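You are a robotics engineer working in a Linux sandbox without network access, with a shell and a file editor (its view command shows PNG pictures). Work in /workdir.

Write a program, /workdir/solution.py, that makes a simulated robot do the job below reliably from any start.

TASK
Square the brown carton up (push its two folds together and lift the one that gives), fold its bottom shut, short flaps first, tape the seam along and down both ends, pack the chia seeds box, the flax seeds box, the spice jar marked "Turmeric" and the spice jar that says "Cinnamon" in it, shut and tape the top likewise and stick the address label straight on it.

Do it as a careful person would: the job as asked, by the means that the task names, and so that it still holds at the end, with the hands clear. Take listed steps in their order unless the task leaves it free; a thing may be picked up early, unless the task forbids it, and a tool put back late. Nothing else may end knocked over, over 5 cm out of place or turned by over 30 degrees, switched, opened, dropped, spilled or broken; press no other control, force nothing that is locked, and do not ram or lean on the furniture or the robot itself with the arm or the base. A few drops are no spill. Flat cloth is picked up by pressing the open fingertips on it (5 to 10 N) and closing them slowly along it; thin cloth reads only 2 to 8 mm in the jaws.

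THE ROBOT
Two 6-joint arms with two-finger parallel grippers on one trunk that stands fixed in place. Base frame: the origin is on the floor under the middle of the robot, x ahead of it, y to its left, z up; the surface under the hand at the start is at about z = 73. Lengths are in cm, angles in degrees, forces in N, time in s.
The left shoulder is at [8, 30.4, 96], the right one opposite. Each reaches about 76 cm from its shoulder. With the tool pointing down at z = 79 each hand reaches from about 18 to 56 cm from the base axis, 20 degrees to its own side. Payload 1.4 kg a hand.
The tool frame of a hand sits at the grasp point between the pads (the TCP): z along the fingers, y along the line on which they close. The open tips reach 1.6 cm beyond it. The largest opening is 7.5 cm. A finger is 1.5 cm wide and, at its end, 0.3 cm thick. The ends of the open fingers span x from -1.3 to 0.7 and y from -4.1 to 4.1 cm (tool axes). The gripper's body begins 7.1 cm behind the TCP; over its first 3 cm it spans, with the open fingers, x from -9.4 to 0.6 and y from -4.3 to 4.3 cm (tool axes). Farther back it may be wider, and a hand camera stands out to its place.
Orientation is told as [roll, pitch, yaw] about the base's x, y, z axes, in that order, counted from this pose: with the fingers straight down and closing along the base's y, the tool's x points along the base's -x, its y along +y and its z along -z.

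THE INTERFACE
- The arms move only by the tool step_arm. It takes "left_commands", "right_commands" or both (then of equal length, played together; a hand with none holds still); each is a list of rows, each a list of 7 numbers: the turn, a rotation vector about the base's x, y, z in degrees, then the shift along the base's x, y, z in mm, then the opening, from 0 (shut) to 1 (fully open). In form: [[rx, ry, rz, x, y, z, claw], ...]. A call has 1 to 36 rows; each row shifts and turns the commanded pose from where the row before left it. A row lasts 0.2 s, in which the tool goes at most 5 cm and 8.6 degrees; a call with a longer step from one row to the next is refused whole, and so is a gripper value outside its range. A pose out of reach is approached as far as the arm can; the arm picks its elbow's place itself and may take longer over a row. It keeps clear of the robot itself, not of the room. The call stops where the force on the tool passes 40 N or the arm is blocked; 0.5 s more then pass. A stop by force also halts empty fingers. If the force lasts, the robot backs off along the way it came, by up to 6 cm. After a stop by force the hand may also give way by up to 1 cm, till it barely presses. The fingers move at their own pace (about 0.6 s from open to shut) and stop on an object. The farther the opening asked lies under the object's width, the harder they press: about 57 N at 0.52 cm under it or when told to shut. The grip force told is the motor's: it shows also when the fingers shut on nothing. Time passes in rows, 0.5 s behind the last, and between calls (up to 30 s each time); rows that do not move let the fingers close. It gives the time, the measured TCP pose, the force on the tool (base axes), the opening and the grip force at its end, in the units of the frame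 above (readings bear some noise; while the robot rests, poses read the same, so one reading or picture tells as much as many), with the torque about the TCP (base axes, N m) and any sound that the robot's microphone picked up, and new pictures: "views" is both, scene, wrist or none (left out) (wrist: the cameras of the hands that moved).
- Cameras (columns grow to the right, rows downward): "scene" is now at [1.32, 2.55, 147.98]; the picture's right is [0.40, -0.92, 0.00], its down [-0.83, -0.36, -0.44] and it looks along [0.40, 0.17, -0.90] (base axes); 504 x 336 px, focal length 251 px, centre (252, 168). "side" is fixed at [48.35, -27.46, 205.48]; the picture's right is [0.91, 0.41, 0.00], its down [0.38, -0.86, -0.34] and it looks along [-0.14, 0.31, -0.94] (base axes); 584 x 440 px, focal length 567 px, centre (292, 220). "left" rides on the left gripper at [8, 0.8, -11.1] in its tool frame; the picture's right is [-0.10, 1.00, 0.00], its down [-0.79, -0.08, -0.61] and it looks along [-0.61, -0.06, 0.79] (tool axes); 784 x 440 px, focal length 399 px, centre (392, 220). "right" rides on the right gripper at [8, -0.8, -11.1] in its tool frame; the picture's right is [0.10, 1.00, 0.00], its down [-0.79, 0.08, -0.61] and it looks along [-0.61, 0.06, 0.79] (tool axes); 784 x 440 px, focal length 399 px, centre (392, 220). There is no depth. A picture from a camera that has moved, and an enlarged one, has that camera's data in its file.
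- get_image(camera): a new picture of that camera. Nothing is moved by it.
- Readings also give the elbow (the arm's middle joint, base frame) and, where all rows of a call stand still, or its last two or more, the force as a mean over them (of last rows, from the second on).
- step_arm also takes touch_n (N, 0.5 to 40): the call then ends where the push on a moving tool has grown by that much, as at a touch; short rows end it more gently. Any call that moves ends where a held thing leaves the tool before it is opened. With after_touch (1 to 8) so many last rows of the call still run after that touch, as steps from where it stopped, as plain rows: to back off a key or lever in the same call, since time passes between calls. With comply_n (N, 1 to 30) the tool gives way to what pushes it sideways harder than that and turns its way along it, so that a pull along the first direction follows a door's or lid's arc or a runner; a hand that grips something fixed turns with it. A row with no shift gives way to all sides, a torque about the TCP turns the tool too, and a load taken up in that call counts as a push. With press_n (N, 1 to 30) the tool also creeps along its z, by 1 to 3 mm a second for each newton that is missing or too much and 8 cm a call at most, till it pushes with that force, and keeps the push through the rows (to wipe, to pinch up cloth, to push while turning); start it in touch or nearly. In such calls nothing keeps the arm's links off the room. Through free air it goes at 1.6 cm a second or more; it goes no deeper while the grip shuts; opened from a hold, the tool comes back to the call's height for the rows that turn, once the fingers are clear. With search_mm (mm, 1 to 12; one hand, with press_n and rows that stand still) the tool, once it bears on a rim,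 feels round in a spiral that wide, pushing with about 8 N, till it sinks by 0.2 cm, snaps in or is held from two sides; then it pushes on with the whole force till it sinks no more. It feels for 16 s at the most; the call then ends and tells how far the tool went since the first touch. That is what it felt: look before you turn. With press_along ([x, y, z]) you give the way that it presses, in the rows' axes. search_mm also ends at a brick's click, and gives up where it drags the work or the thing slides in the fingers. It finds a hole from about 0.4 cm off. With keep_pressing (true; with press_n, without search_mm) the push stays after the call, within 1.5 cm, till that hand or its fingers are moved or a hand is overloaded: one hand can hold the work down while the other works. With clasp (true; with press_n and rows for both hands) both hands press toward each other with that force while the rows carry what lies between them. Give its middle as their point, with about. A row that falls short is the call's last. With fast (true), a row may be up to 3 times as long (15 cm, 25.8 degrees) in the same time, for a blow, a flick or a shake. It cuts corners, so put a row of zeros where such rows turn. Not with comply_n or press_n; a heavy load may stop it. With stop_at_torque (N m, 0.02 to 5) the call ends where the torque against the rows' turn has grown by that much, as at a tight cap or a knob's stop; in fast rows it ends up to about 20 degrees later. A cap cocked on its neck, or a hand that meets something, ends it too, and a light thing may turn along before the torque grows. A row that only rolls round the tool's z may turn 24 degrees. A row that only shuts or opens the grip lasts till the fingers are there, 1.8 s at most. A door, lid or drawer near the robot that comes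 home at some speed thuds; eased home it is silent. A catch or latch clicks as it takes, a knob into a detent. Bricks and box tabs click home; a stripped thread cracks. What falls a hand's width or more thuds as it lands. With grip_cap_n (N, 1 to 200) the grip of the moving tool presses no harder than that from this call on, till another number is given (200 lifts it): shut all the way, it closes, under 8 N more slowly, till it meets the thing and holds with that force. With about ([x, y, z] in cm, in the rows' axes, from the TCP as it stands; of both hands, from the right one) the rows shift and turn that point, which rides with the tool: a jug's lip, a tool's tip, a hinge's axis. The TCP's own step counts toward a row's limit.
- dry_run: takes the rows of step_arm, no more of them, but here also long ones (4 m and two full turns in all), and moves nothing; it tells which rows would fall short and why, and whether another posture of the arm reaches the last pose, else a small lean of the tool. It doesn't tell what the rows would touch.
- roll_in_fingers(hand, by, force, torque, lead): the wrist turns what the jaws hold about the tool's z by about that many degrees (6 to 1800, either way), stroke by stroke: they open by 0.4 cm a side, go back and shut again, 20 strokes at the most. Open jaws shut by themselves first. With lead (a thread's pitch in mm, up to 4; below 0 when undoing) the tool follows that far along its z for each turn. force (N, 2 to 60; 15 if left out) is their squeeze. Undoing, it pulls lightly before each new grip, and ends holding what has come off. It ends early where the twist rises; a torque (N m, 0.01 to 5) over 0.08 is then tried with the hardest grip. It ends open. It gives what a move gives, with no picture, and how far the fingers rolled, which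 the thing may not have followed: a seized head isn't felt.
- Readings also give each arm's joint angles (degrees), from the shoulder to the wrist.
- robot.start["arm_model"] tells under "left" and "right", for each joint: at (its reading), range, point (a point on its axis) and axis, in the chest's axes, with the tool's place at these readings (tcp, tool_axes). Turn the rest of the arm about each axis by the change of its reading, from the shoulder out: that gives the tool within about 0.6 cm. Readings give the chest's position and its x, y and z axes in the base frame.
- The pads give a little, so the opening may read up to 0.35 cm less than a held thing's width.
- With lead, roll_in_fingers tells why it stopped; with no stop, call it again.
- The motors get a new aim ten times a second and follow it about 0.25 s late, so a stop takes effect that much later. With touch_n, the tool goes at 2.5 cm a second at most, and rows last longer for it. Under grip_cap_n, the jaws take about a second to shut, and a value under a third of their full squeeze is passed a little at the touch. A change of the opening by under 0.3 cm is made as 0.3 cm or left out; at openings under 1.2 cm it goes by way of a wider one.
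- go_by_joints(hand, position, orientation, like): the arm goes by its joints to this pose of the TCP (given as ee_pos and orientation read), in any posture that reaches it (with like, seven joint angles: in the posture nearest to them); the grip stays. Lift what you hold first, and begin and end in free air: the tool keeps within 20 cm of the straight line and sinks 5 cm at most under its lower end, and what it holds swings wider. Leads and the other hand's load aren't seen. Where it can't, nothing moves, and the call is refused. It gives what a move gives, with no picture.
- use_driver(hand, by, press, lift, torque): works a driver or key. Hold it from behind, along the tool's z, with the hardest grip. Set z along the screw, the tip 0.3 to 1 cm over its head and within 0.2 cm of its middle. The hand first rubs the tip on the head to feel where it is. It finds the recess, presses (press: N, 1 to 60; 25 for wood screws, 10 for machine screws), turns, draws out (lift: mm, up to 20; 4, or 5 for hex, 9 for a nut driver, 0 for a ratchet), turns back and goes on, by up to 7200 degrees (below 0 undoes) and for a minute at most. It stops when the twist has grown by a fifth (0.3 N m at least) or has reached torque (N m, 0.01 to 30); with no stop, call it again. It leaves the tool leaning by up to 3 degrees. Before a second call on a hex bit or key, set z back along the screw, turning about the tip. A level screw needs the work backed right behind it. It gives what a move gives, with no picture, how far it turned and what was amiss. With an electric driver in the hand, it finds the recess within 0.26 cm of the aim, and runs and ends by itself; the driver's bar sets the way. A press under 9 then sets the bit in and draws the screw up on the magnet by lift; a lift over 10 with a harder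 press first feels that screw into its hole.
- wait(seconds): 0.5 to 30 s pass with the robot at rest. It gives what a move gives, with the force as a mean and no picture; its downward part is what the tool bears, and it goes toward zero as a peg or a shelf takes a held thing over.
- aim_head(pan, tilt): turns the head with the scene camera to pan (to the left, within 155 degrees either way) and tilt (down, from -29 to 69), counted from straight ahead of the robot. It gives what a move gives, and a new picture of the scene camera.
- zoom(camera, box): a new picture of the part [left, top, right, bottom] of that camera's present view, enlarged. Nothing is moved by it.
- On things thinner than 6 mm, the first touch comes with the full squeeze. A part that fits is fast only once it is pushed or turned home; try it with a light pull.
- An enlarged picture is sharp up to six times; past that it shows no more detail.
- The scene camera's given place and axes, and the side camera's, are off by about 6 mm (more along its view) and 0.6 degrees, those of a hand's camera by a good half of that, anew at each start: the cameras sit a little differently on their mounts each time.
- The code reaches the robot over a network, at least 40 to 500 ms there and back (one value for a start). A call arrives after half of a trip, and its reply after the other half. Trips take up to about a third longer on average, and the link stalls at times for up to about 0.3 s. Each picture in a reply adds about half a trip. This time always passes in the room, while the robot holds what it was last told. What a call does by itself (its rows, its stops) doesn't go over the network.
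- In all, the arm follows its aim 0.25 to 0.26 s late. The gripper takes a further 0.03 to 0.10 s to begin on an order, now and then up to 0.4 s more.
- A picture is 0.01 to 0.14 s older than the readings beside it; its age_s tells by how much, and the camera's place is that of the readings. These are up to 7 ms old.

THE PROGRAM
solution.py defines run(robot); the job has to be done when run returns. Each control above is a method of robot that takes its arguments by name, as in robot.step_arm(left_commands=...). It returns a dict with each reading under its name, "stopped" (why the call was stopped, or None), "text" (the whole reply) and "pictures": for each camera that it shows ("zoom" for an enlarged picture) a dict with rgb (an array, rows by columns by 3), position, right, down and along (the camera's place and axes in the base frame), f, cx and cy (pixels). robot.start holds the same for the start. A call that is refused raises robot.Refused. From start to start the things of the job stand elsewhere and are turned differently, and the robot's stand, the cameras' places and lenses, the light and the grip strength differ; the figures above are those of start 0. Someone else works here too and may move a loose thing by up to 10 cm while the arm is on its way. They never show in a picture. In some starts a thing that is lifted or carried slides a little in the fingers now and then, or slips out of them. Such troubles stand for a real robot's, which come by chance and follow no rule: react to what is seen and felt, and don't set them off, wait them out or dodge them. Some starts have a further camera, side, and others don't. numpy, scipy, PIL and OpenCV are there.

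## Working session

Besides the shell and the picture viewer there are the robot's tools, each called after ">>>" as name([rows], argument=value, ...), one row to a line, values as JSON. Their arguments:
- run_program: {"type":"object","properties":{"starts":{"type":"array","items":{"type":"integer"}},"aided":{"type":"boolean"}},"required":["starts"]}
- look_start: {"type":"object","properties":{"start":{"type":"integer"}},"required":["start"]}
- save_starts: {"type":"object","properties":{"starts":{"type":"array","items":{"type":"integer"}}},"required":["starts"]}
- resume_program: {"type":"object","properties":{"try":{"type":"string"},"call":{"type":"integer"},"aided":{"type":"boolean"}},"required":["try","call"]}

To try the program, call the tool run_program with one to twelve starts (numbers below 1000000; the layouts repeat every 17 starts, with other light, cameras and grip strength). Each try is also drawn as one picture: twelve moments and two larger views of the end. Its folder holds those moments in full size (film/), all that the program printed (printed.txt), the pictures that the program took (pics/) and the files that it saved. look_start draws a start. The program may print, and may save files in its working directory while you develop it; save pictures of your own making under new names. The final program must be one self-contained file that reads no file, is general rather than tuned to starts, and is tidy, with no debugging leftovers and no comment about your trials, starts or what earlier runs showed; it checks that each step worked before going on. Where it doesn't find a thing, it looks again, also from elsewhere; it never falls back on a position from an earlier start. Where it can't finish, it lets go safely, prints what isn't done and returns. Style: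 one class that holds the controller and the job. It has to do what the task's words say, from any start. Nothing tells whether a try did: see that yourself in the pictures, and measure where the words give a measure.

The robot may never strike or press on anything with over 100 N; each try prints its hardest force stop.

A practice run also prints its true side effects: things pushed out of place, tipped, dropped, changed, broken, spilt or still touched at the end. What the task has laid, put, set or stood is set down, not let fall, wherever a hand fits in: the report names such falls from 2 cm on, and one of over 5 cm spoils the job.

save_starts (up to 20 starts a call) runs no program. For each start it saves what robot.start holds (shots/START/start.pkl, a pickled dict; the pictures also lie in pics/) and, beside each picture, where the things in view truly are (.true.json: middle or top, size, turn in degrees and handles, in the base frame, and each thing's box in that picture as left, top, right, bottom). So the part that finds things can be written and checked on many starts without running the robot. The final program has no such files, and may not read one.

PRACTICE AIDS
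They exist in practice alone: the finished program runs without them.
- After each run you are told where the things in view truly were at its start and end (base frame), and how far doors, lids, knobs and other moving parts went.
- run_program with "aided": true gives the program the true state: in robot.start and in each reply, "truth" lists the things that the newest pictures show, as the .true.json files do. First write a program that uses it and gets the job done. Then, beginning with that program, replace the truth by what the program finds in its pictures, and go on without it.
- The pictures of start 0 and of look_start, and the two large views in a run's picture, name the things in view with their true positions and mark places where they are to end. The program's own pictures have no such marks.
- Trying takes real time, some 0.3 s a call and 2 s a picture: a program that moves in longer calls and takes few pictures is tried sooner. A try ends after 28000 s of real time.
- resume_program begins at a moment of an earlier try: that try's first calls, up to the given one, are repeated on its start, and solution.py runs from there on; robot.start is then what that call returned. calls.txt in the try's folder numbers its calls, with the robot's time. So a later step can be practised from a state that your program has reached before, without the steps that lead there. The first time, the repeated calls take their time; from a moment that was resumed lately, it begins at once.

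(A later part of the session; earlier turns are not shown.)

View /workdir/view/a.png

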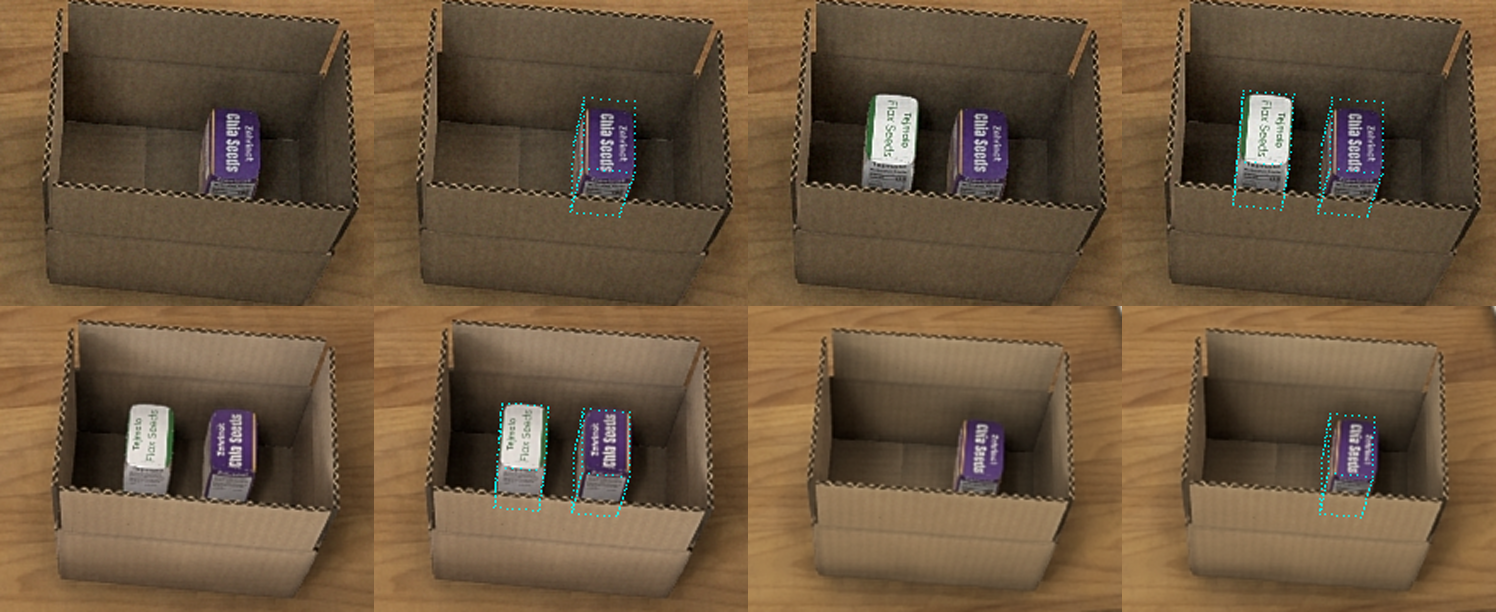

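```bash
cd /workdir; sed -n '/05tape/,/07stan/p' runs/079_start47/log.txt | cut -c1-200 | grep -v SEARCH; sed -n '/06tip/,$p' runs/079_start37/log.txt | cut -c1-190 | grep -v "^\[.* in \[" | head -16;  ls runs/079_start47/pics/*.png | xargs -n1 basename | awk -F_ '$1>=345 && $1<=400' | tr '\n' ' '; echo; ls runs/079_start37/pics/*.png | xargs -n1 basename | awk -F_ '$1>=668 && $1<=730' | tr '\n' ' '
```

```text
[303] 05tapebott t=864 real=1006 cpu=71
   confirm carton 0.22 688
   overlap 0.81448066
  m q=1.37 at [ 49.1 -16.2  79.8] yaw -89.6 skew 90 up [ 0.  0.  0. -0.] [314]  C=[49.4, -16.3, 86.5] yaw -90.0 tilt 180 backB=90 frontB=90 frontT=-26 leftB=90 rightW=90
[314] 06tipover t=899 real=1052 cpu=73
   confirm carton 0.40 581
   overlap 0.9484464
[323] in ['set_upright', 'stand_up', 'take_flap']
   TROUBLE did not get hold of the flap
   confirm carton 0.33 599
   overlap 0.83655185
[348] in ['set_upright', 'stand_up', 'take_flap']
   TROUBLE did not get hold of the flap
   confirm carton 0.39 594
   overlap 0.9611106
  m q=1.31 at [ 38.  -11.2  78.2] yaw -99.9 skew 90 up [ 2. -1. -1. -2.] [376]  C=[45.0, -12.4, 78.0] yaw -100.0 tilt 90 rightW=90
[376] 07stanupri t=1049 real=1239 cpu=115
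[631] 06tipover t=1670 real=2131 cpu=303
   confirm carton 0.41 631
   overlap 0.8880165
  m q=0.97 at [ 36.9 -13.7  82.5] yaw -97.3 skew 87 up [2. 7. 6. 3.] [645]  C=[45.3, -15.9, 78.0] yaw -99.0 tilt 90 backB=90 frontB=90 rightB=90 rightW=90
  SEARCH q=1.03 at [ 43.4 -15.   79.8] yaw -100.5 skew 88 up [ 0.  0. -0.  0.] [651]  C=[45.3, -15.9, 78.0] yaw -99.0 tilt 90 rightW=90
   confirm carton 0.12 674
   TROUBLE the carton is no longer where it was
  SEARCH q=0.99 at [ 43.2 -16.   79.8] yaw -98.0 skew 90 up [-0. -0. -0.  0.] [671]  C=[45.1, -16.7, 78.0] yaw -96.0 tilt 90 rightW=90
   confirm carton 0.13 630
   overlap 0.2500843
   TROUBLE the carton is no longer where it was
  SEARCH q=1.01 at [ 45.5 -16.1  79.8] yaw -110.6 skew 88 up [-0. -0. -0.  0.] [690]  C=[47.2, -17.1, 78.0] yaw -109.0 tilt 90 rightW=90
   confirm carton 0.13 645
   overlap 0.8312967
   TROUBLE did not get hold of the flap
  SEARCH q=1.08 at [ 49.7 -17.6  79.8] yaw -116.7 skew 90 up [-0. -0. -0.  0.] [714]  C=[51.1, -19.3, 78.0] yaw -119.0 tilt 90 rightW=90
347_zoom.png 353_zoom.png 354_scene.png 358_zoom.png 369_zoom.png 370_zoom.png 371_zoom.png 372_zoom.png 373_zoom.png 374_zoom.png 375_zoom.png 376_zoom.png 377_zoom.png 378_zoom.png 379_scene.png 383_zoom.png 393_zoom.png 394_zoom.png 395_zoom.png 396_zoom.png 397_zoom.png 398_zoom.png 399_zoom.png 400_zoom.png 
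673_zoom.png 674_scene.png 678_zoom.png 687_zoom.png 688_scene.png 690_zoom.png 691_zoom.png 692_zoom.png 693_zoom.png 694_scene.png 699_zoom.png 704_zoom.png 705_zoom.png 706_zoom.png 707_zoom.png 708_zoom.png 709_zoom.png 710_zoom.png 711_zoom.png 712_zoom.png 713_zoom.png 714_scene.png 718_zoom.png 723_zoom.png 724_zoom.png 725_zoom.png 726_zoom.png 727_zoom.png 728_zoom.png 729_zoom.png 730_zoom.png 
```

```bash
cd /workdir && cat > /tmp/v4.py <<'E'
from S import *
ims=[label(loadpic(glob.glob(f'runs/079_start{s}/pics/{n:03d}_*.png')[0])['rgb'],f'{s}/{n}') for s,n in [(47,353),(47,358),(47,383),(37,673),(37,687),(37,699)]]
sheet(ims,3,1)
E
./py /tmp/v4.py
```

```text
(no output)
```

View /workdir/view/a.png

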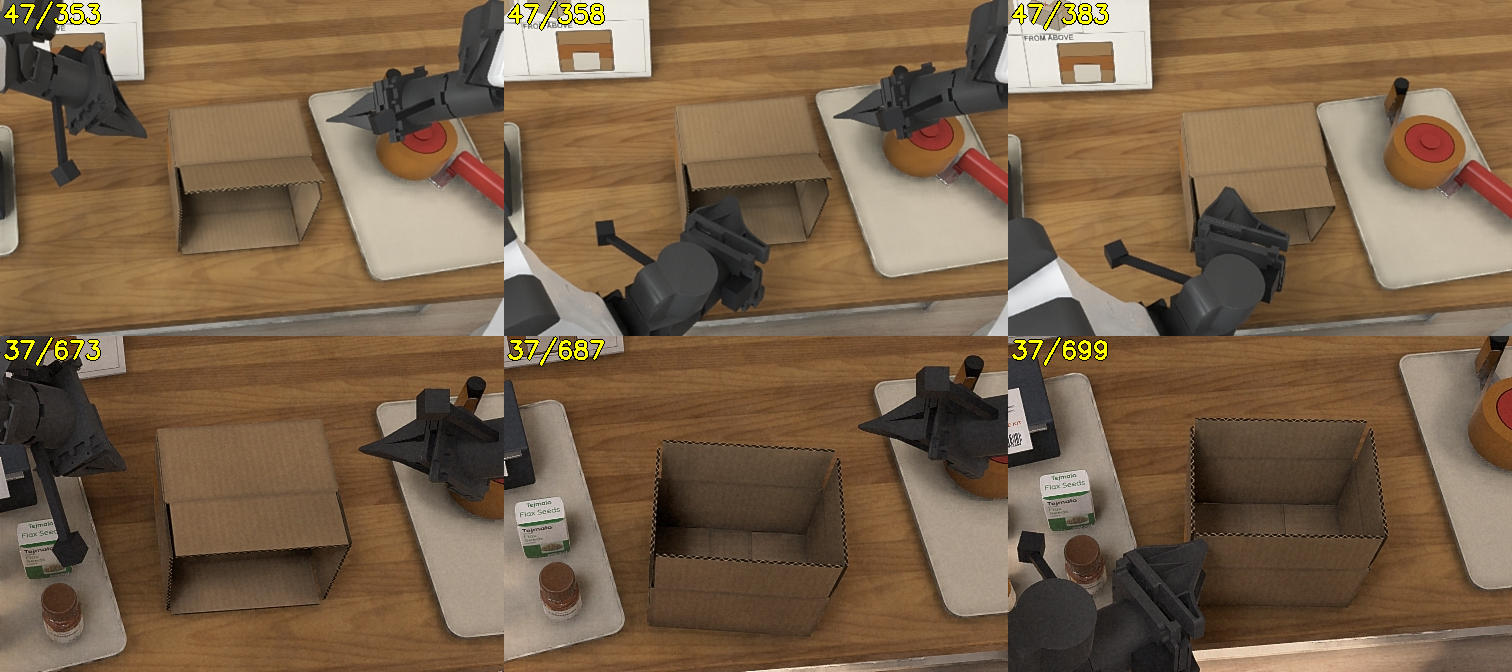

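```bash
cd /workdir && cat src/b_vision.py | sed -n 1,164p | grep -n "^def \|\"\"\"" | cut -c1-170; python3 - <<'E'
import re
for s,calls in [(36,[303,344,385]),(37,[264,305,346,401]),(49,[258,296])]:
    import glob,os
    P=sorted(int(os.path.basename(f)[:3]) for f in glob.glob(f'/workdir/runs/079_start{s}/pics/*_zoom.png'))
    print(s,[[p for p in P if c+25<p<c+50] for c in calls])
E
```

```text
3:def tones(rgb):
4:    """Lightness, blueness and greenness; the last two hardly change with the strength of the light."""
9:def edge_field(picture, blur):
10:    """How clearly an edge runs through each pixel, as a vector that points at twice the angle of its normal."""
28:def box_edges(solid):
33:def ring_edges(frame, centre, radius, count=24):
39:def hidden(eye, points, solids, balls=None):
40:    """Which points lie behind boxes or balls."""
55:def edge_points(picture, model, values, blur):
56:    """Points along the visible edges of a model, as a function of its values, and how well points fit those edges."""
84:def edge_scorer(picture, model, values, spread, blur):
85:    """A function that tells for many small changes of a model's values how well its edges fit, and its highest score."""
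92:def scan(picture, model, values, offsets):
93:    """How well a model's edges fit when it is shifted by each of many offsets."""
98:def fit_model(pictures, model, guess, spread, blurs=(.7, .35, .18, .08), pull=.01):
99:    """Moves a model's values, each within about its spread, until its edges lie on those of the pictures.
102:    """
124:def fit_best(pictures, model, guesses, spread, keep=3, blurs=(.7, .35, .18, .08)):
125:    """Fits from many guesses roughly, and from the best of those finely."""
131:def silhouette(picture, solids):
138:def uncovered(picture):
139:    """1 for the pixels that no arm hides, else 0."""
148:def overlap(picture, solids):
149:    """How well boxes cover the pixels of a picture that look like them, and no others; 1 at best."""
157:def slide_over(picture, solids):
158:    """The level shift that lays boxes best over the pixels that look like them."""
36 [[329, 335, 344], [371, 377, 385], [411, 413, 419, 427]]
37 [[293, 301, 313], [335, 343], [377, 385], [427, 433, 441]]
49 [[284, 290, 298], [322, 324, 330, 339]]
```

```bash
cd /workdir && cat > /tmp/v5.py <<'E'
from S import *
ims=[]
for s,n in [(36,344),(36,385),(37,301),(37,343),(49,298),(49,339)]:
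    run=f'079_start{s}'; f=glob.glob(f'runs/{run}/st_*04fold*')[0]; b=bot(run,int(os.path.basename(f)[3:7])); p=mosaic(run,[n],b)
    c=project(p,carton_top(b.carton)[None,:3,3])[0].astype(int); c=np.clip(c,(110,90),(394,246))
    ims.append(label(cv2.resize(p['rgb'][c[1]-90:c[1]+90,c[0]-110:c[0]+110],None,fx=2.2,fy=2.2,interpolation=cv2.INTER_CUBIC),f'{s}/{n}'))
sheet(ims,3,1)
E
./py /tmp/v5.py
```

```text
(no output)
```

View /workdir/view/a.png

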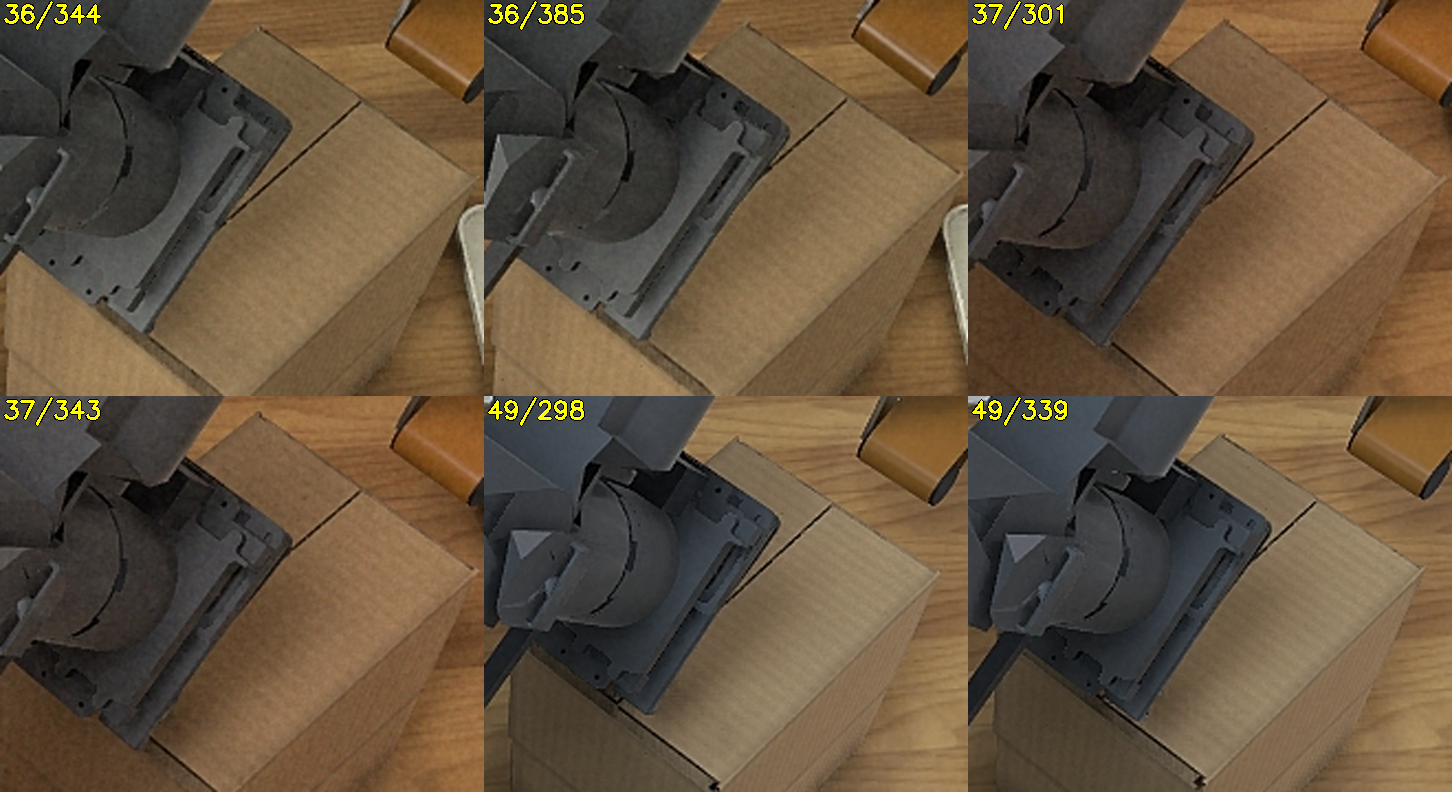

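```bash
cd /workdir && cat tools/data.py | head -50; cat src/d_capture.py | sed -n 1,40p; cat tools/ed.py
```

```text
from S import *
import re
def samples(run):
    """(bot, picture, logged fit, truth text) for each logged measurement of the carton"""
    calls=[l.split()[-1] for l in open(f'runs/{run}/calls.txt')]
    Z_=sorted(int(f.split('/')[-1].split('_')[0]) for f in glob.glob(f'runs/{run}/pics/*_zoom.png'))
    zi=np.cumsum([c=='zoom' for c in calls])-1
    sts=sorted(int(f.split('st_')[-1][:4]) for f in glob.glob(f'runs/{run}/st_*'))
    for l in open(f'runs/{run}/log.txt'):
        m=re.match(r'\s+(m|SEARCH) q=(\S+) at \[(.*?)\] yaw (\S+) skew (\S+) up \[(.*?)\] \[(\d+)\](.*)',l)
        if not m: continue
        n=int(m[7]); k=n-2; N=[]
        while calls[k]=='zoom': N.insert(0,Z_[zi[k]]); k-=1
        if not N: continue
        st=max(s for s in sts if s<=n or s==sts[0]); b=bot(run,st); stage=sts.index(max([s for s in sts if s<n] or sts[:1]))+1
        p=np.array(m[3].split(),float); yaw=float(m[4]); lying=abs(p[2]-79.85)<.3
        f=shift(p)@turn(Z,yaw)@(turn(X,90) if lying else np.eye(4))
        b.carton=dict(frame=f,skew=float(m[5]),upper=np.array(m[6].split(),float),lower=np.full(4,90.*(stage>=6 and (lying or p[2]<80))))
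        yield b,mosaic(run,N,b),dict(run=run,call=n,q=float(m[2]),kind=m[1],truth=m[8],stage=stage)
    def photo(self, points, scale=3):
        """An enlarged picture of the head camera that shows the points, put together from tiles of equal exposure."""
        size = np.array(self.head['rgb'].shape[1::-1])
        tile, overlap = size // scale, 3
        pixels = project(self.head, points)
        low, high = np.clip(pixels.min(0), 0, size), np.clip(pixels.max(0), 0, size)
        counts = np.maximum(np.ceil((high - low - overlap) / (tile - overlap)), 1).astype(int)
        extent = np.minimum(counts * (tile - overlap) + overlap, size)
        origin = np.clip((low + high - extent) / 2, 0, size - extent).astype(int)
        image = np.full((*(extent[::-1] * scale), 3), np.nan, np.float32)
        for index in itertools.product(*map(range, counts)):
            corner = np.minimum(index * (tile - overlap), extent - tile)
            part = self.call('zoom', camera='scene', box=np.r_[origin + corner, origin + corner + tile].tolist())
            part = cv2.resize(part['pictures']['zoom']['rgb'], tuple(tile * scale)).astype(np.float32)
            (left, top), (right, bottom) = corner * scale, (corner + tile) * scale
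            window = image[top:bottom, left:right]
            shared = (window.max(-1) < 245) & (part.max(-1) < 245)
            window[:] = part * window[shared].sum(0) / part[shared].sum(0) if shared.sum() > 50 else part
        image *= min(1.6, 235 / np.percentile(image, 99.5))
        picture = dict(self.head, rgb=image.clip(0, 255).astype(np.uint8), f=self.head['f'] * scale,
                       cx=(self.head['cx'] - origin[0]) * scale, cy=(self.head['cy'] - origin[1]) * scale)
        return seen_from(picture, camera_pose(picture) @ self.head_error)

    def overview(self):
        return self.photo(corners(box(np.eye(4), (17, -78, TABLE), (72, 58, TABLE + 4))))

    def hand_picture(self, hand):
        """A picture from a hand's camera that knows where it was truly taken and what hides things in it."""
        picture = self.call('get_image', camera=hand)['pictures'][hand]
        frame = self.hand_pose(hand)
        centres, radii = hand_balls(self.width(hand))
        eye = frame @ self.mount_error[hand] @ np.linalg.inv(self.read_pose(hand)) @ camera_pose(picture)
        return dict(seen_from(picture, eye), balls=(apply(frame, centres[:30]), radii[:30] + .25))

    def tour(self, hand, target, count):
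        """Takes a hand through many different postures in which its camera sees the table around a point, pausing in each."""
        n = 6000
        along = unit(self.random.uniform((-.1, -1.2, -1), (1.3, 1.2, -1), (n, 3)))
        tips = target + self.random.uniform((-20, -16, 14), (8, 16, 27), (n, 3))
        frames = tool(along, self.random.normal(size=(n, 3)) * (1, 1, 0), tips)
def sub(path, old, new, count=1):
    path='/workdir/src/'+path if not path.startswith(('/','dev','src','tools')) else path
    s=open(path).read()
    assert s.count(old)>=1, ('missing', path, old[:60])
    assert count!=1 or s.count(old)==1, ('ambiguous', path, old[:60])
    open(path,'w').write(s.replace(old,new))
```

```bash
cd /workdir && cat > /tmp/f1.py <<'E'
from S import *
from tools.data import samples
import re
D=[]
for run in sorted(os.path.basename(r) for r in glob.glob('runs/079_start*')):
    try:
        for b,p,i in samples(run):
            if lying(b.carton) or i['q']<1.04 or i['kind']!='m': continue
            D.append((b.carton,{k:v for k,v in p.items()},i))
    except Exception as e: print(run,repr(e))
keep('/tmp/D',D); print(len(D))
# spectrum along the cut edge
fr=np.arange(.6,2.2,.02); acc=np.zeros(len(fr)); xs=np.arange(-8.5,8.5,.1)
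for c,p,i in D:
    for wall in (NEAR,FAR):
        if c['upper'][wall]>60: continue
        best=0
        for a in c['upper'][wall]+np.arange(-3,4):
            L=tones(sample(p['rgb'],project(p,apply(flap_frame(c,wall,a),np.outer(xs,X)+(0,-BOARD/2,FLAP)))[None]))[0,:,0]
            L=L-L.mean(); sp=abs(np.exp(2j*np.pi*np.outer(fr,xs))@L)/len(xs)
            if sp.max()>np.max(best): best=sp
        acc+=best
print([(round(f,2),round(a,1)) for f,a in zip(fr,acc) if a>.35*acc.max()], np.median(acc))
E
./py /tmp/f1.py
```

```text
159
[(np.float64(1.26), np.float64(41.9)), (np.float64(1.28), np.float64(63.1)), (np.float64(1.3), np.float64(68.1)), (np.float64(1.32), np.float64(53.3)), (np.float64(1.34), np.float64(27.0))] 4.211418172653907/workdir/S.py:49: RuntimeWarning: invalid value encountered in cast
  im*=min(1.6,235/np.percentile(im,99.5)); p=dict(T[0],rgb=im.clip(0,255).astype(np.uint8),cx=cx,cy=cy)
```

```bash
cd /workdir && cat > /tmp/f2.py <<'E'
from S import *
import re
D=fetch('/tmp/D.pkl')
def amp(picture,carton,wall,angles=np.arange(-45.,86)):
    places=np.arange(-8.5,8.5,.13)
    pixels=project(picture,apply(flap_frame(carton,wall,angles),np.outer(places,X)+(0,-BOARD/2,FLAP)))
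    changes=np.diff(tones(sample(picture['rgb'],pixels))[...,0]).clip(-.3,.3); free=sample(uncovered(picture),pixels)[:,1:]
    c=abs((changes*free)@np.exp(2j*np.pi*places[1:]/.772))/(free.sum(1)+15)
    return c.max(),angles[c.argmax()]
pos=[];neg=[]
for c,p,i in D:
    r=[amp(p,c,w) for w in (NEAR,FAR)]
    closed=i['stage'] in (5,14) or i['stage']>14
    for w,(a,an) in zip((NEAR,FAR),r):
        f=flap_frame(c,w,c['upper'][w]); face=f[:3,2]@unit(p['position']-f[:3,3])
        (neg if closed and c['upper'][w]>78 else pos).append((a,an,c['upper'][w],face,w,i['run'][-2:],i['call'],i['truth'][-48:]))
print('neg',np.sort([n[0] for n in neg]).round(3))
print('pos',np.percentile([n[0] for n in pos],[0,2,5,10,50,100]).round(3))
for n in sorted(pos)[:14]: print(np.round(n[:5],3),*n[5:])
print('dev'); 
for n in pos:
    if abs(n[1]-n[2])>5: print(np.round(n[:5],3),*n[5:])
for s,n in [(36,344),(36,385),(37,301),(37,343),(49,298),(49,339)]:
    run=f'079_start{s}'; f=glob.glob(f'runs/{run}/st_*04fold*')[0]; b=bot(run,int(os.path.basename(f)[3:7])); p=mosaic(run,[n],b)
    print(s,n,np.round([amp(p,b.carton,w) for w in (NEAR,FAR)],3).ravel())
E
./py /tmp/f2.py
```

```text
neg [0.   0.01 0.01 0.01 0.01 0.01 0.01 0.01 0.01 0.01 0.01 0.01 0.01 0.01 0.01 0.01 0.01 0.01 0.01 0.01 0.01 0.01 0.01 0.01 0.01 0.01 0.01 0.01]
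pos [0.03 0.04 0.06 0.08 0.12 0.16]
[0.03 6.   1.   0.77 2.  ] 49 678   C=[54.9, -16.0, 78.0] yaw -66.0 tilt 90
[ 0.03 -7.   -4.    0.73  2.  ] 38 151 5.6, 84.4] yaw -85.0 tilt 90 rightB=28 rightW=85
[ 0.03 -5.   -1.    0.78  2.  ] 47 166 5.8, 84.4] yaw -85.0 tilt 90 rightB=28 rightW=86
[0.03 1.   2.   0.81 0.  ] 49 678   C=[54.9, -16.0, 78.0] yaw -66.0 tilt 90
[ 0.03  2.   -1.    0.86  0.  ] 38 151 5.6, 84.4] yaw -85.0 tilt 90 rightB=28 rightW=85
[ 0.04  0.   -3.    0.75  2.  ] 47 181 5.8, 84.4] yaw -85.0 tilt 90 rightB=28 rightW=86
[ 0.04 40.   40.    0.52  0.  ] 47 574 C=[49.9, -13.7, 78.0] yaw -49.0 tilt 90 backT=40
[ 0.04 -3.   -6.    0.7   2.  ] 38 166 5.6, 84.4] yaw -85.0 tilt 90 rightB=28 rightW=84
[ 0.05 42.   40.    0.48  0.  ] 34 263 =[39.8, -21.7, 84.4] yaw -49.0 tilt 90 frontB=42
[ 0.05  1.   -2.    0.75  2.  ] 38 136 =[35.7, -16.0, 84.4] yaw -85.0 tilt 90 rightW=85
[0.05 2.   0.   0.85 0.  ] 38 166 5.6, 84.4] yaw -85.0 tilt 90 rightB=28 rightW=84
[ 0.05 40.   38.    0.52  0.  ] 47 244 .8, 84.0] yaw -45.0 tilt 88 frontB=41 frontT=-26
[ 0.05 41.   40.    0.52  0.  ] 46 477 C=[48.9, -13.9, 78.0] yaw -50.0 tilt 90 backT=40
[ 0.05 41.   40.    0.53  0.  ] 46 490 C=[48.7, -13.9, 78.0] yaw -50.0 tilt 90 backT=40
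dev
36 344 [ 0.02 50.    0.02 16.  ]
36 385 [  0.01 -25.     0.02  23.  ]
37 301 [ 0.01 17.    0.02 21.  ]
37 343 [ 0.02 55.    0.02 23.  ]
49 298 [ 0.02 48.    0.02 17.  ]
49 339 [ 0.02 77.    0.02 22.  ]
```

```bash
cd /workdir && grep -H "no longer where" runs/0[67]*_start*/log.txt | sed 's/runs.//; s/.log.txt: *TROUBLE//' | sort | uniq -c | head -20; ./lg 079_start49 "06tip\|05tape" 7 170; grep -n "gun" runs/079_start49/log.txt | cut -c1-120 | tail -8; tail -4 runs/079_start49/log.txt | cut -c1-260;  sed -n '/^\[104\]/,/^\[116\]/p' runs/079_start34/log.txt | cut -c1-160 | head; head -12 runs/079_start34/log.txt | cut -c1-150 | tail -6
```

```text
      2 070_start20 the carton is no longer where it was
      1 070_start27 the flax seeds box is no longer where it was
      2 079_start37 the carton is no longer where it was
[364] 05tapebott t=1045 real=1318 cpu=107
[367] STOP ['right hand out of reach, approached as far as the arm can: row 2 (row 2: joint 4 at its end (1 is at the shoulder); short by 1.0 cm and 3.0 degrees)', "right
 right now [-42.5, 78.5, 0.0, 14.8, 86.1, 71.3, 103.0] F [-0.9, 0.3, 1.9]
[368] in ['lay_over', 'tumble_carton', 'carry_carton', 'travel', 'move', 'follow', 'send', 'send']
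 TROUBLE an arm was stopped: out of reach
 SEARCH q=1.19 at [ 48 -18.4 84.3] yaw -51.6 skew 90 up [87 90 83 91] [382] C=[41.7, -22.7, 84.4] yaw -51.0 tilt 90 frontB=90
 m q=1.38 at [ 50.2 -16 79.8] yaw -88.7 skew 90 up [ 0 0 -0 -0] [392] C=[49.5, -16.2, 86.5] yaw -89.0 tilt 180 frontB=90 leftB=90 rightB=90 rightW=90
163:   TROUBLE found no way to take the tape gun
167:[758] in ['tape_shut', 'fetch_gun', 'turn_gun_for_taping', 'take_gun', 'best', 'best']
168:   TROUBLE found no way to take the tape gun
172:[773] in ['tape_shut', 'fetch_gun', 'turn_gun_for_taping', 'take_gun', 'best', 'best']
173:   TROUBLE found no way to take the tape gun
177:[788] in ['tape_shut', 'fetch_gun', 'turn_gun_for_taping', 'take_gun', 'best', 'best']
178:   TROUBLE found no way to take the tape gun
179:Gave up: found no way to take the tape gun. Not done: tape the top, stick the label on, put the tape gun back, take 
  why right #0 -2.82: margin -22@0 q=[-39.  79.  14.  77.  65. -64.] jump 5 room 2.4@2 (solid 2.4 ball 10/63 at [ 49. -60.  77.] box [ 54. -57.  73.] [12.  17.5  0.4]) z=[ 0.42  0.22 -0.88] x=[-0.78 -0.41 -0.47]
[788] in ['tape_shut', 'fetch_gun', 'turn_gun_for_taping', 'take_gun', 'best', 'best']
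   TROUBLE found no way to take the tape gun
Gave up: found no way to take the tape gun. Not done: tape the top, stick the label on, put the tape gun back, take the hands away
   overlap 0.9840196
   pinned 0.15 0.14
  m q=1.38 at [44.1 -3.8 79.8] yaw -88.0 skew 17 up [-0. -0. -0.  0.] [106]  C=[44.1, -3.8, 73.2] yaw -88.0 tilt 0
   confirm carton 0.29 469
   overlap 0.97976685
[115] in ['square_up', 'check_carton', 'clear_view', 'park', 'travel', 'move', 'follow', 'commands']
```

```bash
cd /workdir && ls runs/079_start35/ | tr '\n' ' '; ls runs/079_start35/pics/*.png | xargs -n1 basename | awk -F_ '$1<=70' | tr '\n' ' '; sed -n 40,82p src/d_capture.py
```

```text
calls.txt end.pkl film film.png log.txt pics printed.txt solution.py 000_left.png 000_right.png 000_scene.png 000_side.png 001_scene.png 005_zoom.png 006_zoom.png 007_zoom.png 008_zoom.png 009_zoom.png 010_zoom.png 013_right.png 017_left.png 019_left.png 022_left.png 024_left.png 027_left.png 029_left.png 032_left.png 034_left.png 040_right.png 042_right.png 045_right.png 047_right.png 050_right.png 055_right.png 057_right.png 060_right.png 064_right.png 066_right.png         frames = tool(along, self.random.normal(size=(n, 3)) * (1, 1, 0), tips)
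        eye, gaze = apply(frames, (8, 0, -11)), frames[:, :3, :3] @ unit((-.45, 0, .9))
        spot = eye + gaze * ((TABLE - eye[:, 2]) / np.minimum(gaze[:, 2], -.1))[:, None]
        frames = frames[(gaze[:, 2] < -.68) & (np.linalg.norm(spot - target, axis=1) < 10) & (eye[:, 2] > 94)]
        angles, margin = self.solve(hand, frames)
        angles = angles[(margin > 8) & (angles[:, 1] > -35) & (angles[:, 2] < 145)]
        angles = angles[self.clearance(hand, angles, self.obstacles()) > 3.5]
        if not len(angles):
            raise Trouble(f'found no place from which the {hand} hand can look')
        chosen = [0]
        while len(chosen) < count:
            apart = np.linalg.norm((angles[:, None] - angles[chosen]) * (1, 1, 1, 1, 1, .5), axis=-1)
            chosen.append(int(apart.min(1).argmax()))
        while chosen:
            nearest = min(chosen, key=lambda k: abs(angles[k] - self.aimed_angles(hand)).max())
            chosen.remove(nearest)
            self.travel(hand, self.pose_at(hand, angles[nearest]), FULL_OPENING, hold=2)
            yield
        self.park(hand)

    def hand_views(self, hand, target):
        return [dict(self.call('get_image', camera=hand)['pictures'][hand], hand=hand, read=self.read_pose(hand))
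                for _ in self.tour(hand, target, 8)]

    def search(self, find, picture, target):
        """Finds a thing in the head's picture or, failing that, in pictures that a hand takes around a point."""
        try:
            return find(picture)
        except Trouble as error:
            trouble, wood = error, self.wood
        hand = 'left' if target[1] > -18 else 'right'
        for _ in () if self.load[hand] else self.tour(hand, target, 6):
            with contextlib.suppress(Trouble):
                picture = self.hand_picture(hand)
                self.take_tone_of_wood(picture)
                find(picture)
                trouble = None
                break
        self.wood = wood
        self.park(hand)
        if trouble:
            raise trouble
```

```bash
cd /workdir && cat > /tmp/t1.py <<'E'
from S import *
b=Dev(Still(35)); p=mosaic('079_start35',range(5,11)); b.take_tone_of_wood(p)
points = table_grid((16, -80), (80, 60), .5, TABLE + .3)
image = top_view(p, points); pal=b.paleness(image)
bare = (abs(pal[:, abs(points[0, :, 1] + 18) < 12] - .1) < .4).mean(1) > .6
edge = points[np.flatnonzero(~bare[:50]).max(initial=0) + 1, 0, 0]; print('edge',edge,b.wood)
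on_table = np.isfinite(pal) & (points[..., 0] > edge)
places = best_places(np.where(on_table, (abs(pal - .1) > .45) - .5, -.3), points, TRAY_SIZE, 6, 1.5)
for pl in places: print(np.round(pl,1), fit_model([p], tray_model, pl, (1.5, 1.5, 4)))
print([(k,t[0].get('centre'),t[0].get('yaw')) for k,t in truth(35).items() if 'tray' in k])
v=np.nan_to_num(pal*120+100).clip(0,255).astype(np.uint8)[::-1,::-1]
sheet([cv2.resize(p['rgb'],None,fx=.55,fy=.55,interpolation=cv2.INTER_AREA),cv2.resize(v,None,fx=2.6,fy=2.6)],2)
E
./py /tmp/t1.py; grep -n "def paleness" -A8 src/*.py | cut -d- -f3-
```

```text
edge 41.0 [ 4.96 -0.65  0.12]
[79.  4. 10.] (array([78.08,  6.08, 10.91]), np.float64(0.2858347834437408))
[ 49.  -41.5  10. ] (array([ 49.16, -40.79,  10.86]), np.float64(0.165486663957598))
[44. 22. 95.] (array([42.35, 22.16, 93.13]), np.float64(0.41751642703535463))
[79.5 23.5 90. ] (array([80.71, 23.92, 97.58]), np.float64(0.13896277186085318))
[ 59.   56.5 100. ] (array([ 60.25,  55.53, 101.18]), np.float64(0.039347943150100144))
[78.  59.5 75. ] (array([77.54, 60.39, 73.87]), np.float64(0.018065867583387976))
[]
src/e_calibrate.py:93:    def paleness(self, image):
        """0 for the table's wood, about .35 for the carton and 1 for the trays."""
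        return (image[..., 1] - self.wood[1]) / .57
```

View /workdir/view/a.png

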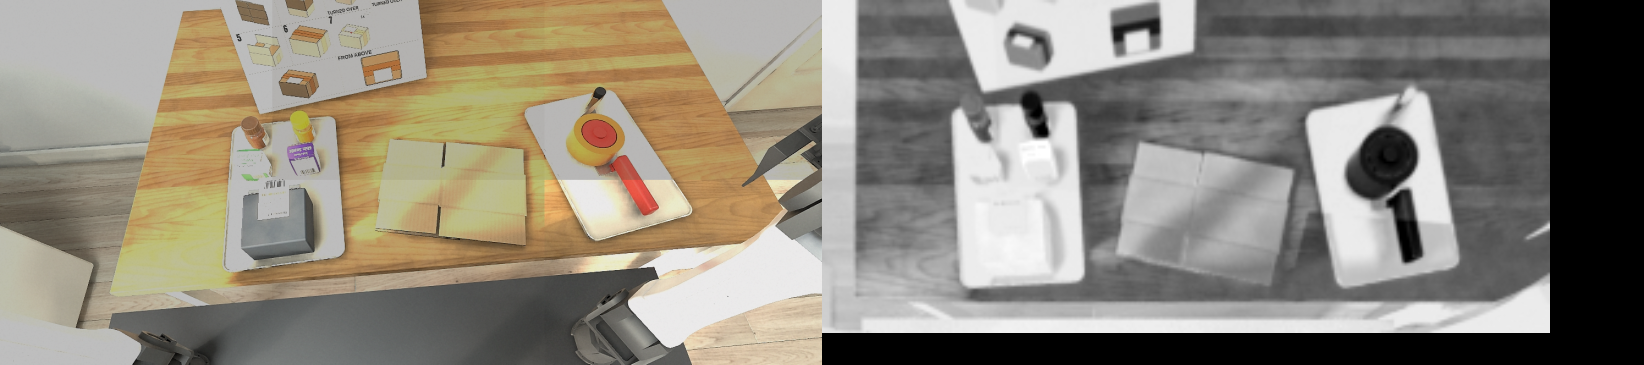

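>>> save_starts(starts=[100,101,102,103,104,105,106,107,108,109,110,111,112,113,114,115,116,117,118,119])

```text
shots/100: start.pkl, pics/000_scene.true.json, pics/000_right.true.json, pics/000_left.true.json, pics/000_side.true.json
shots/101: start.pkl, pics/000_scene.true.json, pics/000_right.true.json, pics/000_left.true.json, pics/000_side.true.json
shots/102: start.pkl, pics/000_scene.true.json, pics/000_right.true.json, pics/000_left.true.json, pics/000_side.true.json
shots/103: start.pkl, pics/000_scene.true.json, pics/000_right.true.json, pics/000_left.true.json, pics/000_side.true.json
shots/104: start.pkl, pics/000_scene.true.json, pics/000_right.true.json, pics/000_left.true.json, pics/000_side.true.json
shots/105: start.pkl, pics/000_scene.true.json, pics/000_right.true.json, pics/000_left.true.json, pics/000_side.true.json
shots/106: start.pkl, pics/000_scene.true.json, pics/000_right.true.json, pics/000_left.true.json, pics/000_side.true.json
shots/107: start.pkl, pics/000_scene.true.json, pics/000_right.true.json, pics/000_left.true.json, pics/000_side.true.json
shots/108: start.pkl, pics/000_scene.true.json, pics/000_right.true.json, pics/000_left.true.json, pics/000_side.true.json
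shots/109: start.pkl, pics/000_scene.true.json, pics/000_right.true.json, pics/000_left.true.json, pics/000_side.true.json
shots/110: start.pkl, pics/000_scene.true.json, pics/000_right.true.json, pics/000_left.true.json, pics/000_side.true.json
shots/111: start.pkl, pics/000_scene.true.json, pics/000_right.true.json, pics/000_left.true.json, pics/000_side.true.json
shots/112: start.pkl, pics/000_scene.true.json, pics/000_right.true.json, pics/000_left.true.json, pics/000_side.true.json
shots/113: start.pkl, pics/000_scene.true.json, pics/000_right.true.json, pics/000_left.true.json, pics/000_side.true.json
shots/114: start.pkl, pics/000_scene.true.json, pics/000_right.true.json, pics/000_left.true.json, pics/000_side.true.json
shots/115: start.pkl, pics/000_scene.true.json, pics/000_right.true.json, pics/000_left.true.json, pics/000_side.true.json
shots/116: start.pkl, pics/000_scene.true.json, pics/000_right.true.json, pics/000_left.true.json, pics/000_side.true.json
shots/117: start.pkl, pics/000_scene.true.json, pics/000_right.true.json, pics/000_left.true.json, pics/000_side.true.json
shots/118: start.pkl, pics/000_scene.true.json, pics/000_right.true.json, pics/000_left.true.json, pics/000_side.true.json
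shots/119: start.pkl, pics/000_scene.true.json, pics/000_right.true.json, pics/000_left.true.json, pics/000_side.true.json
```

>>> save_starts(starts=[120,121,122,123,124,125,126,127,128,129,130,131,132,133,134,135,136,137,138,139])

```text
shots/120: start.pkl, pics/000_scene.true.json, pics/000_right.true.json, pics/000_left.true.json, pics/000_side.true.json
shots/121: start.pkl, pics/000_scene.true.json, pics/000_right.true.json, pics/000_left.true.json, pics/000_side.true.json
shots/122: start.pkl, pics/000_scene.true.json, pics/000_right.true.json, pics/000_left.true.json, pics/000_side.true.json
shots/123: start.pkl, pics/000_scene.true.json, pics/000_right.true.json, pics/000_left.true.json, pics/000_side.true.json
shots/124: start.pkl, pics/000_scene.true.json, pics/000_right.true.json, pics/000_left.true.json, pics/000_side.true.json
shots/125: start.pkl, pics/000_scene.true.json, pics/000_right.true.json, pics/000_left.true.json, pics/000_side.true.json
shots/126: start.pkl, pics/000_scene.true.json, pics/000_right.true.json, pics/000_left.true.json, pics/000_side.true.json
shots/127: start.pkl, pics/000_scene.true.json, pics/000_right.true.json, pics/000_left.true.json, pics/000_side.true.json
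shots/128: start.pkl, pics/000_scene.true.json, pics/000_right.true.json, pics/000_left.true.json, pics/000_side.true.json
shots/129: start.pkl, pics/000_scene.true.json, pics/000_right.true.json, pics/000_left.true.json, pics/000_side.true.json
shots/130: start.pkl, pics/000_scene.true.json, pics/000_right.true.json, pics/000_left.true.json, pics/000_side.true.json
shots/131: start.pkl, pics/000_scene.true.json, pics/000_right.true.json, pics/000_left.true.json, pics/000_side.true.json
shots/132: start.pkl, pics/000_scene.true.json, pics/000_right.true.json, pics/000_left.true.json, pics/000_side.true.json
shots/133: start.pkl, pics/000_scene.true.json, pics/000_right.true.json, pics/000_left.true.json, pics/000_side.true.json
shots/134: start.pkl, pics/000_scene.true.json, pics/000_right.true.json, pics/000_left.true.json, pics/000_side.true.json
shots/135: start.pkl, pics/000_scene.true.json, pics/000_right.true.json, pics/000_left.true.json, pics/000_side.true.json
shots/136: start.pkl, pics/000_scene.true.json, pics/000_right.true.json, pics/000_left.true.json, pics/000_side.true.json
shots/137: start.pkl, pics/000_scene.true.json, pics/000_right.true.json, pics/000_left.true.json, pics/000_side.true.json
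shots/138: start.pkl, pics/000_scene.true.json, pics/000_right.true.json, pics/000_left.true.json, pics/000_side.true.json
shots/139: start.pkl, pics/000_scene.true.json, pics/000_right.true.json, pics/000_left.true.json, pics/000_side.true.json
```

```bash
cd /workdir; cat > /tmp/t2.py <<'E'
from S import *
ims=[label(cv2.resize(loadpic(f'shots/{s}/pics/000_scene.png')['rgb'][20:250,60:480],None,fx=.45,fy=.45,interpolation=cv2.INTER_AREA),s) for s in range(100,140)]
sheet(ims,8)
E
./py /tmp/t2.py
```

```text
(no output)
```

View /workdir/view/a.png

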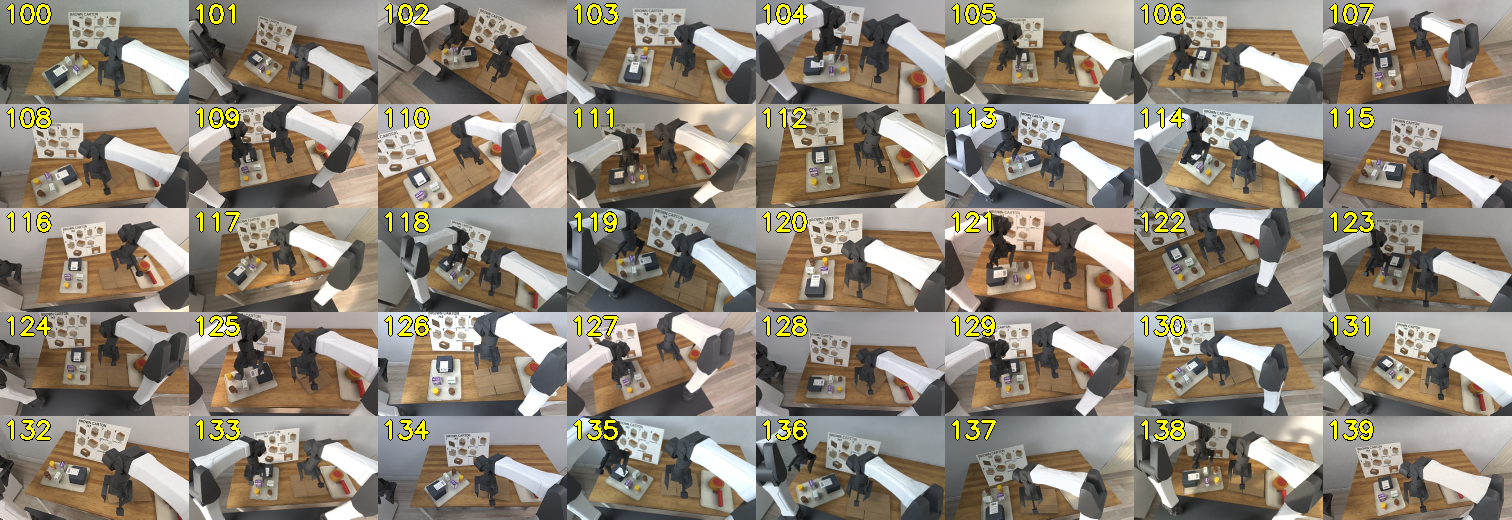

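```bash
cd /workdir && cat > /tmp/t3.py <<'E'
from S import *
T=[loadpic(f'runs/079_start35/pics/{n:03d}_zoom.png') for n in (5,7,9,6,8,10)]
print([(t['rgb'].max(-1)>250).mean().round(2) for t in T],[np.median(t['rgb']) for t in T])
sheet([t['rgb'] for t in T],3,.8)
E
./py /tmp/t3.py; sed -n 1,27p src/b_vision.py
```

```text
[np.float64(0.59), np.float64(0.72), np.float64(0.68), np.float64(0.44), np.float64(0.29), np.float64(0.35)] [np.float64(243.0), np.float64(248.0), np.float64(236.0), np.float64(199.0), np.float64(151.0), np.float64(197.0)]
# ---------------------------------------------------------------- fitting shapes to pictures

def tones(rgb):
    """Lightness, blueness and greenness; the last two hardly change with the strength of the light."""
    mix = np.array([[1 / 3, -1, -.5], [1 / 3, 0, 1], [1 / 3, 1, -.5]], np.float32)
    return np.log(rgb.astype(np.float32) + 8) @ mix


def edge_field(picture, blur):
    """How clearly an edge runs through each pixel, as a vector that points at twice the angle of its normal."""
    fields = picture.setdefault('fields', {})
    blur = max(.8, 2 ** (round(2 * math.log2(blur)) / 2))
    if blur not in fields:
        step = max(1, int(blur / 1.3))
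        height, width = np.array(picture['rgb'].shape[:2]) // step
        image = tones(cv2.resize(picture['rgb'][:height * step, :width * step], (width, height),
                                 interpolation=cv2.INTER_AREA))
        image = cv2.GaussianBlur(image, (0, 0), blur / step) * np.float32((1, 2.5, 2))
        gx, gy = (cv2.Sobel(image, -1, *order) * math.hypot(blur, 1) / step / 3.2 for order in ((1, 0), (0, 1)))
        tensor = np.stack([(gx * gx - gy * gy).sum(-1), 2 * (gx * gy).sum(-1), (gx * gx + gy * gy).sum(-1)], -1)
        tensor = cv2.GaussianBlur(tensor, (0, 0), .7)
        energy = tensor[..., 2]
        ridge = energy / (cv2.dilate(energy, np.ones((3, 3))) + 1e-9)
        fields[blur] = tensor[..., :2] * (ridge / (energy + .16**2))[..., None], step
    return fields[blur]
```

View /workdir/view/a.png

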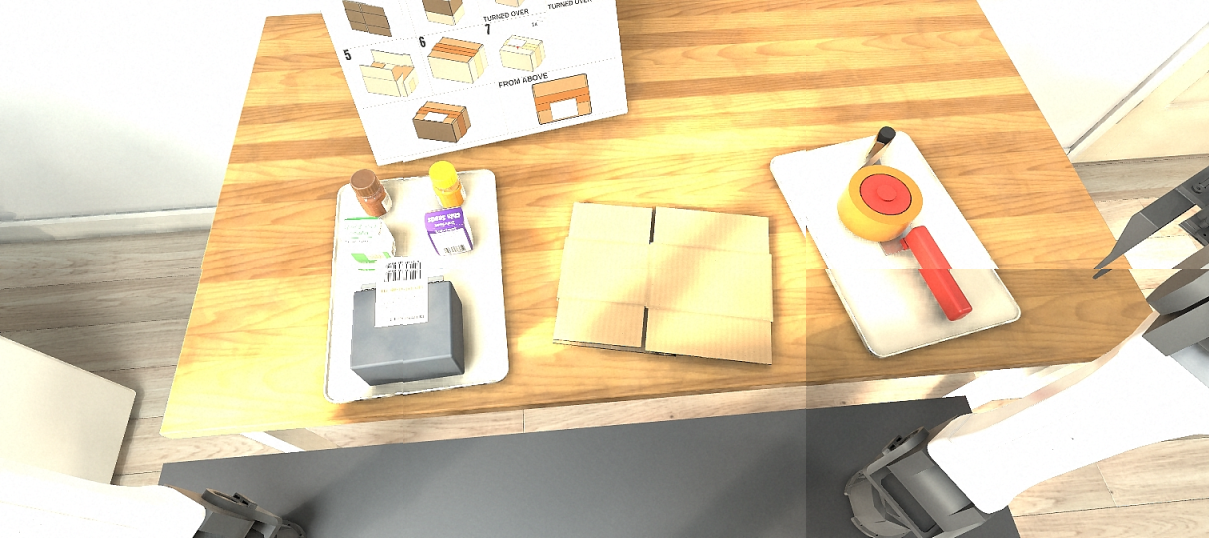

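```bash
cd /workdir && cat > /tmp/t4.py <<'E'
from S import *
for run in ['079_start35','079_start46']:
    o=[]
    for f in sorted(glob.glob(f'runs/{run}/pics/*_zoom.png')+glob.glob(f'runs/{run}/pics/*_scene.png'))[:26]:
        t=loadpic(f); o.append(f"{os.path.basename(f)[:5]}:{(t['rgb'].max(-1)>250).mean():.2f}/{t['rgb'].mean():.0f}")
    print(run,*o)
for run in sorted(glob.glob('runs/07[09]_start*')):
    F=sorted(glob.glob(f'{run}/pics/*_zoom.png'))[::7]
    print(run[5:],np.percentile([(np.array(Image.open(f)).max(-1)>250).mean() for f in F],[50,90]),end='; ')
E
./py /tmp/t4.py
```

```text
079_start35 000_s:0.54/203 001_s:0.52/197 005_z:0.59/221 006_z:0.44/192 007_z:0.72/212 008_z:0.29/166 009_z:0.68/207 010_z:0.35/181 072_s:0.55/203 073_z:0.59/221 074_z:0.44/191 075_z:0.72/212 076_z:0.28/166 077_z:0.69/208 078_z:0.35/180 132_s:0.55/203 133_z:0.59/220 134_z:0.44/191 135_z:0.72/212 136_z:0.28/166 137_z:0.68/207 138_z:0.35/181 197_s:0.55/203 198_z:0.59/220 199_z:0.44/191 200_z:0.72/211
079_start46 000_s:0.01/125 001_s:0.00/123 005_z:0.00/124 006_z:0.00/107 007_z:0.00/124 008_z:0.00/83 009_z:0.00/109 010_z:0.00/120 079_z:0.00/127 081_z:0.00/108 082_z:0.00/125 083_z:0.00/83 084_z:0.00/110 085_z:0.00/120 089_z:0.00/105 095_z:0.00/127 096_z:0.00/108 097_z:0.00/125 098_z:0.00/83 099_z:0.00/110 100_z:0.00/120 104_z:0.00/106 109_z:0.00/127 110_z:0.00/108 111_z:0.00/125 112_z:0.00/83
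```

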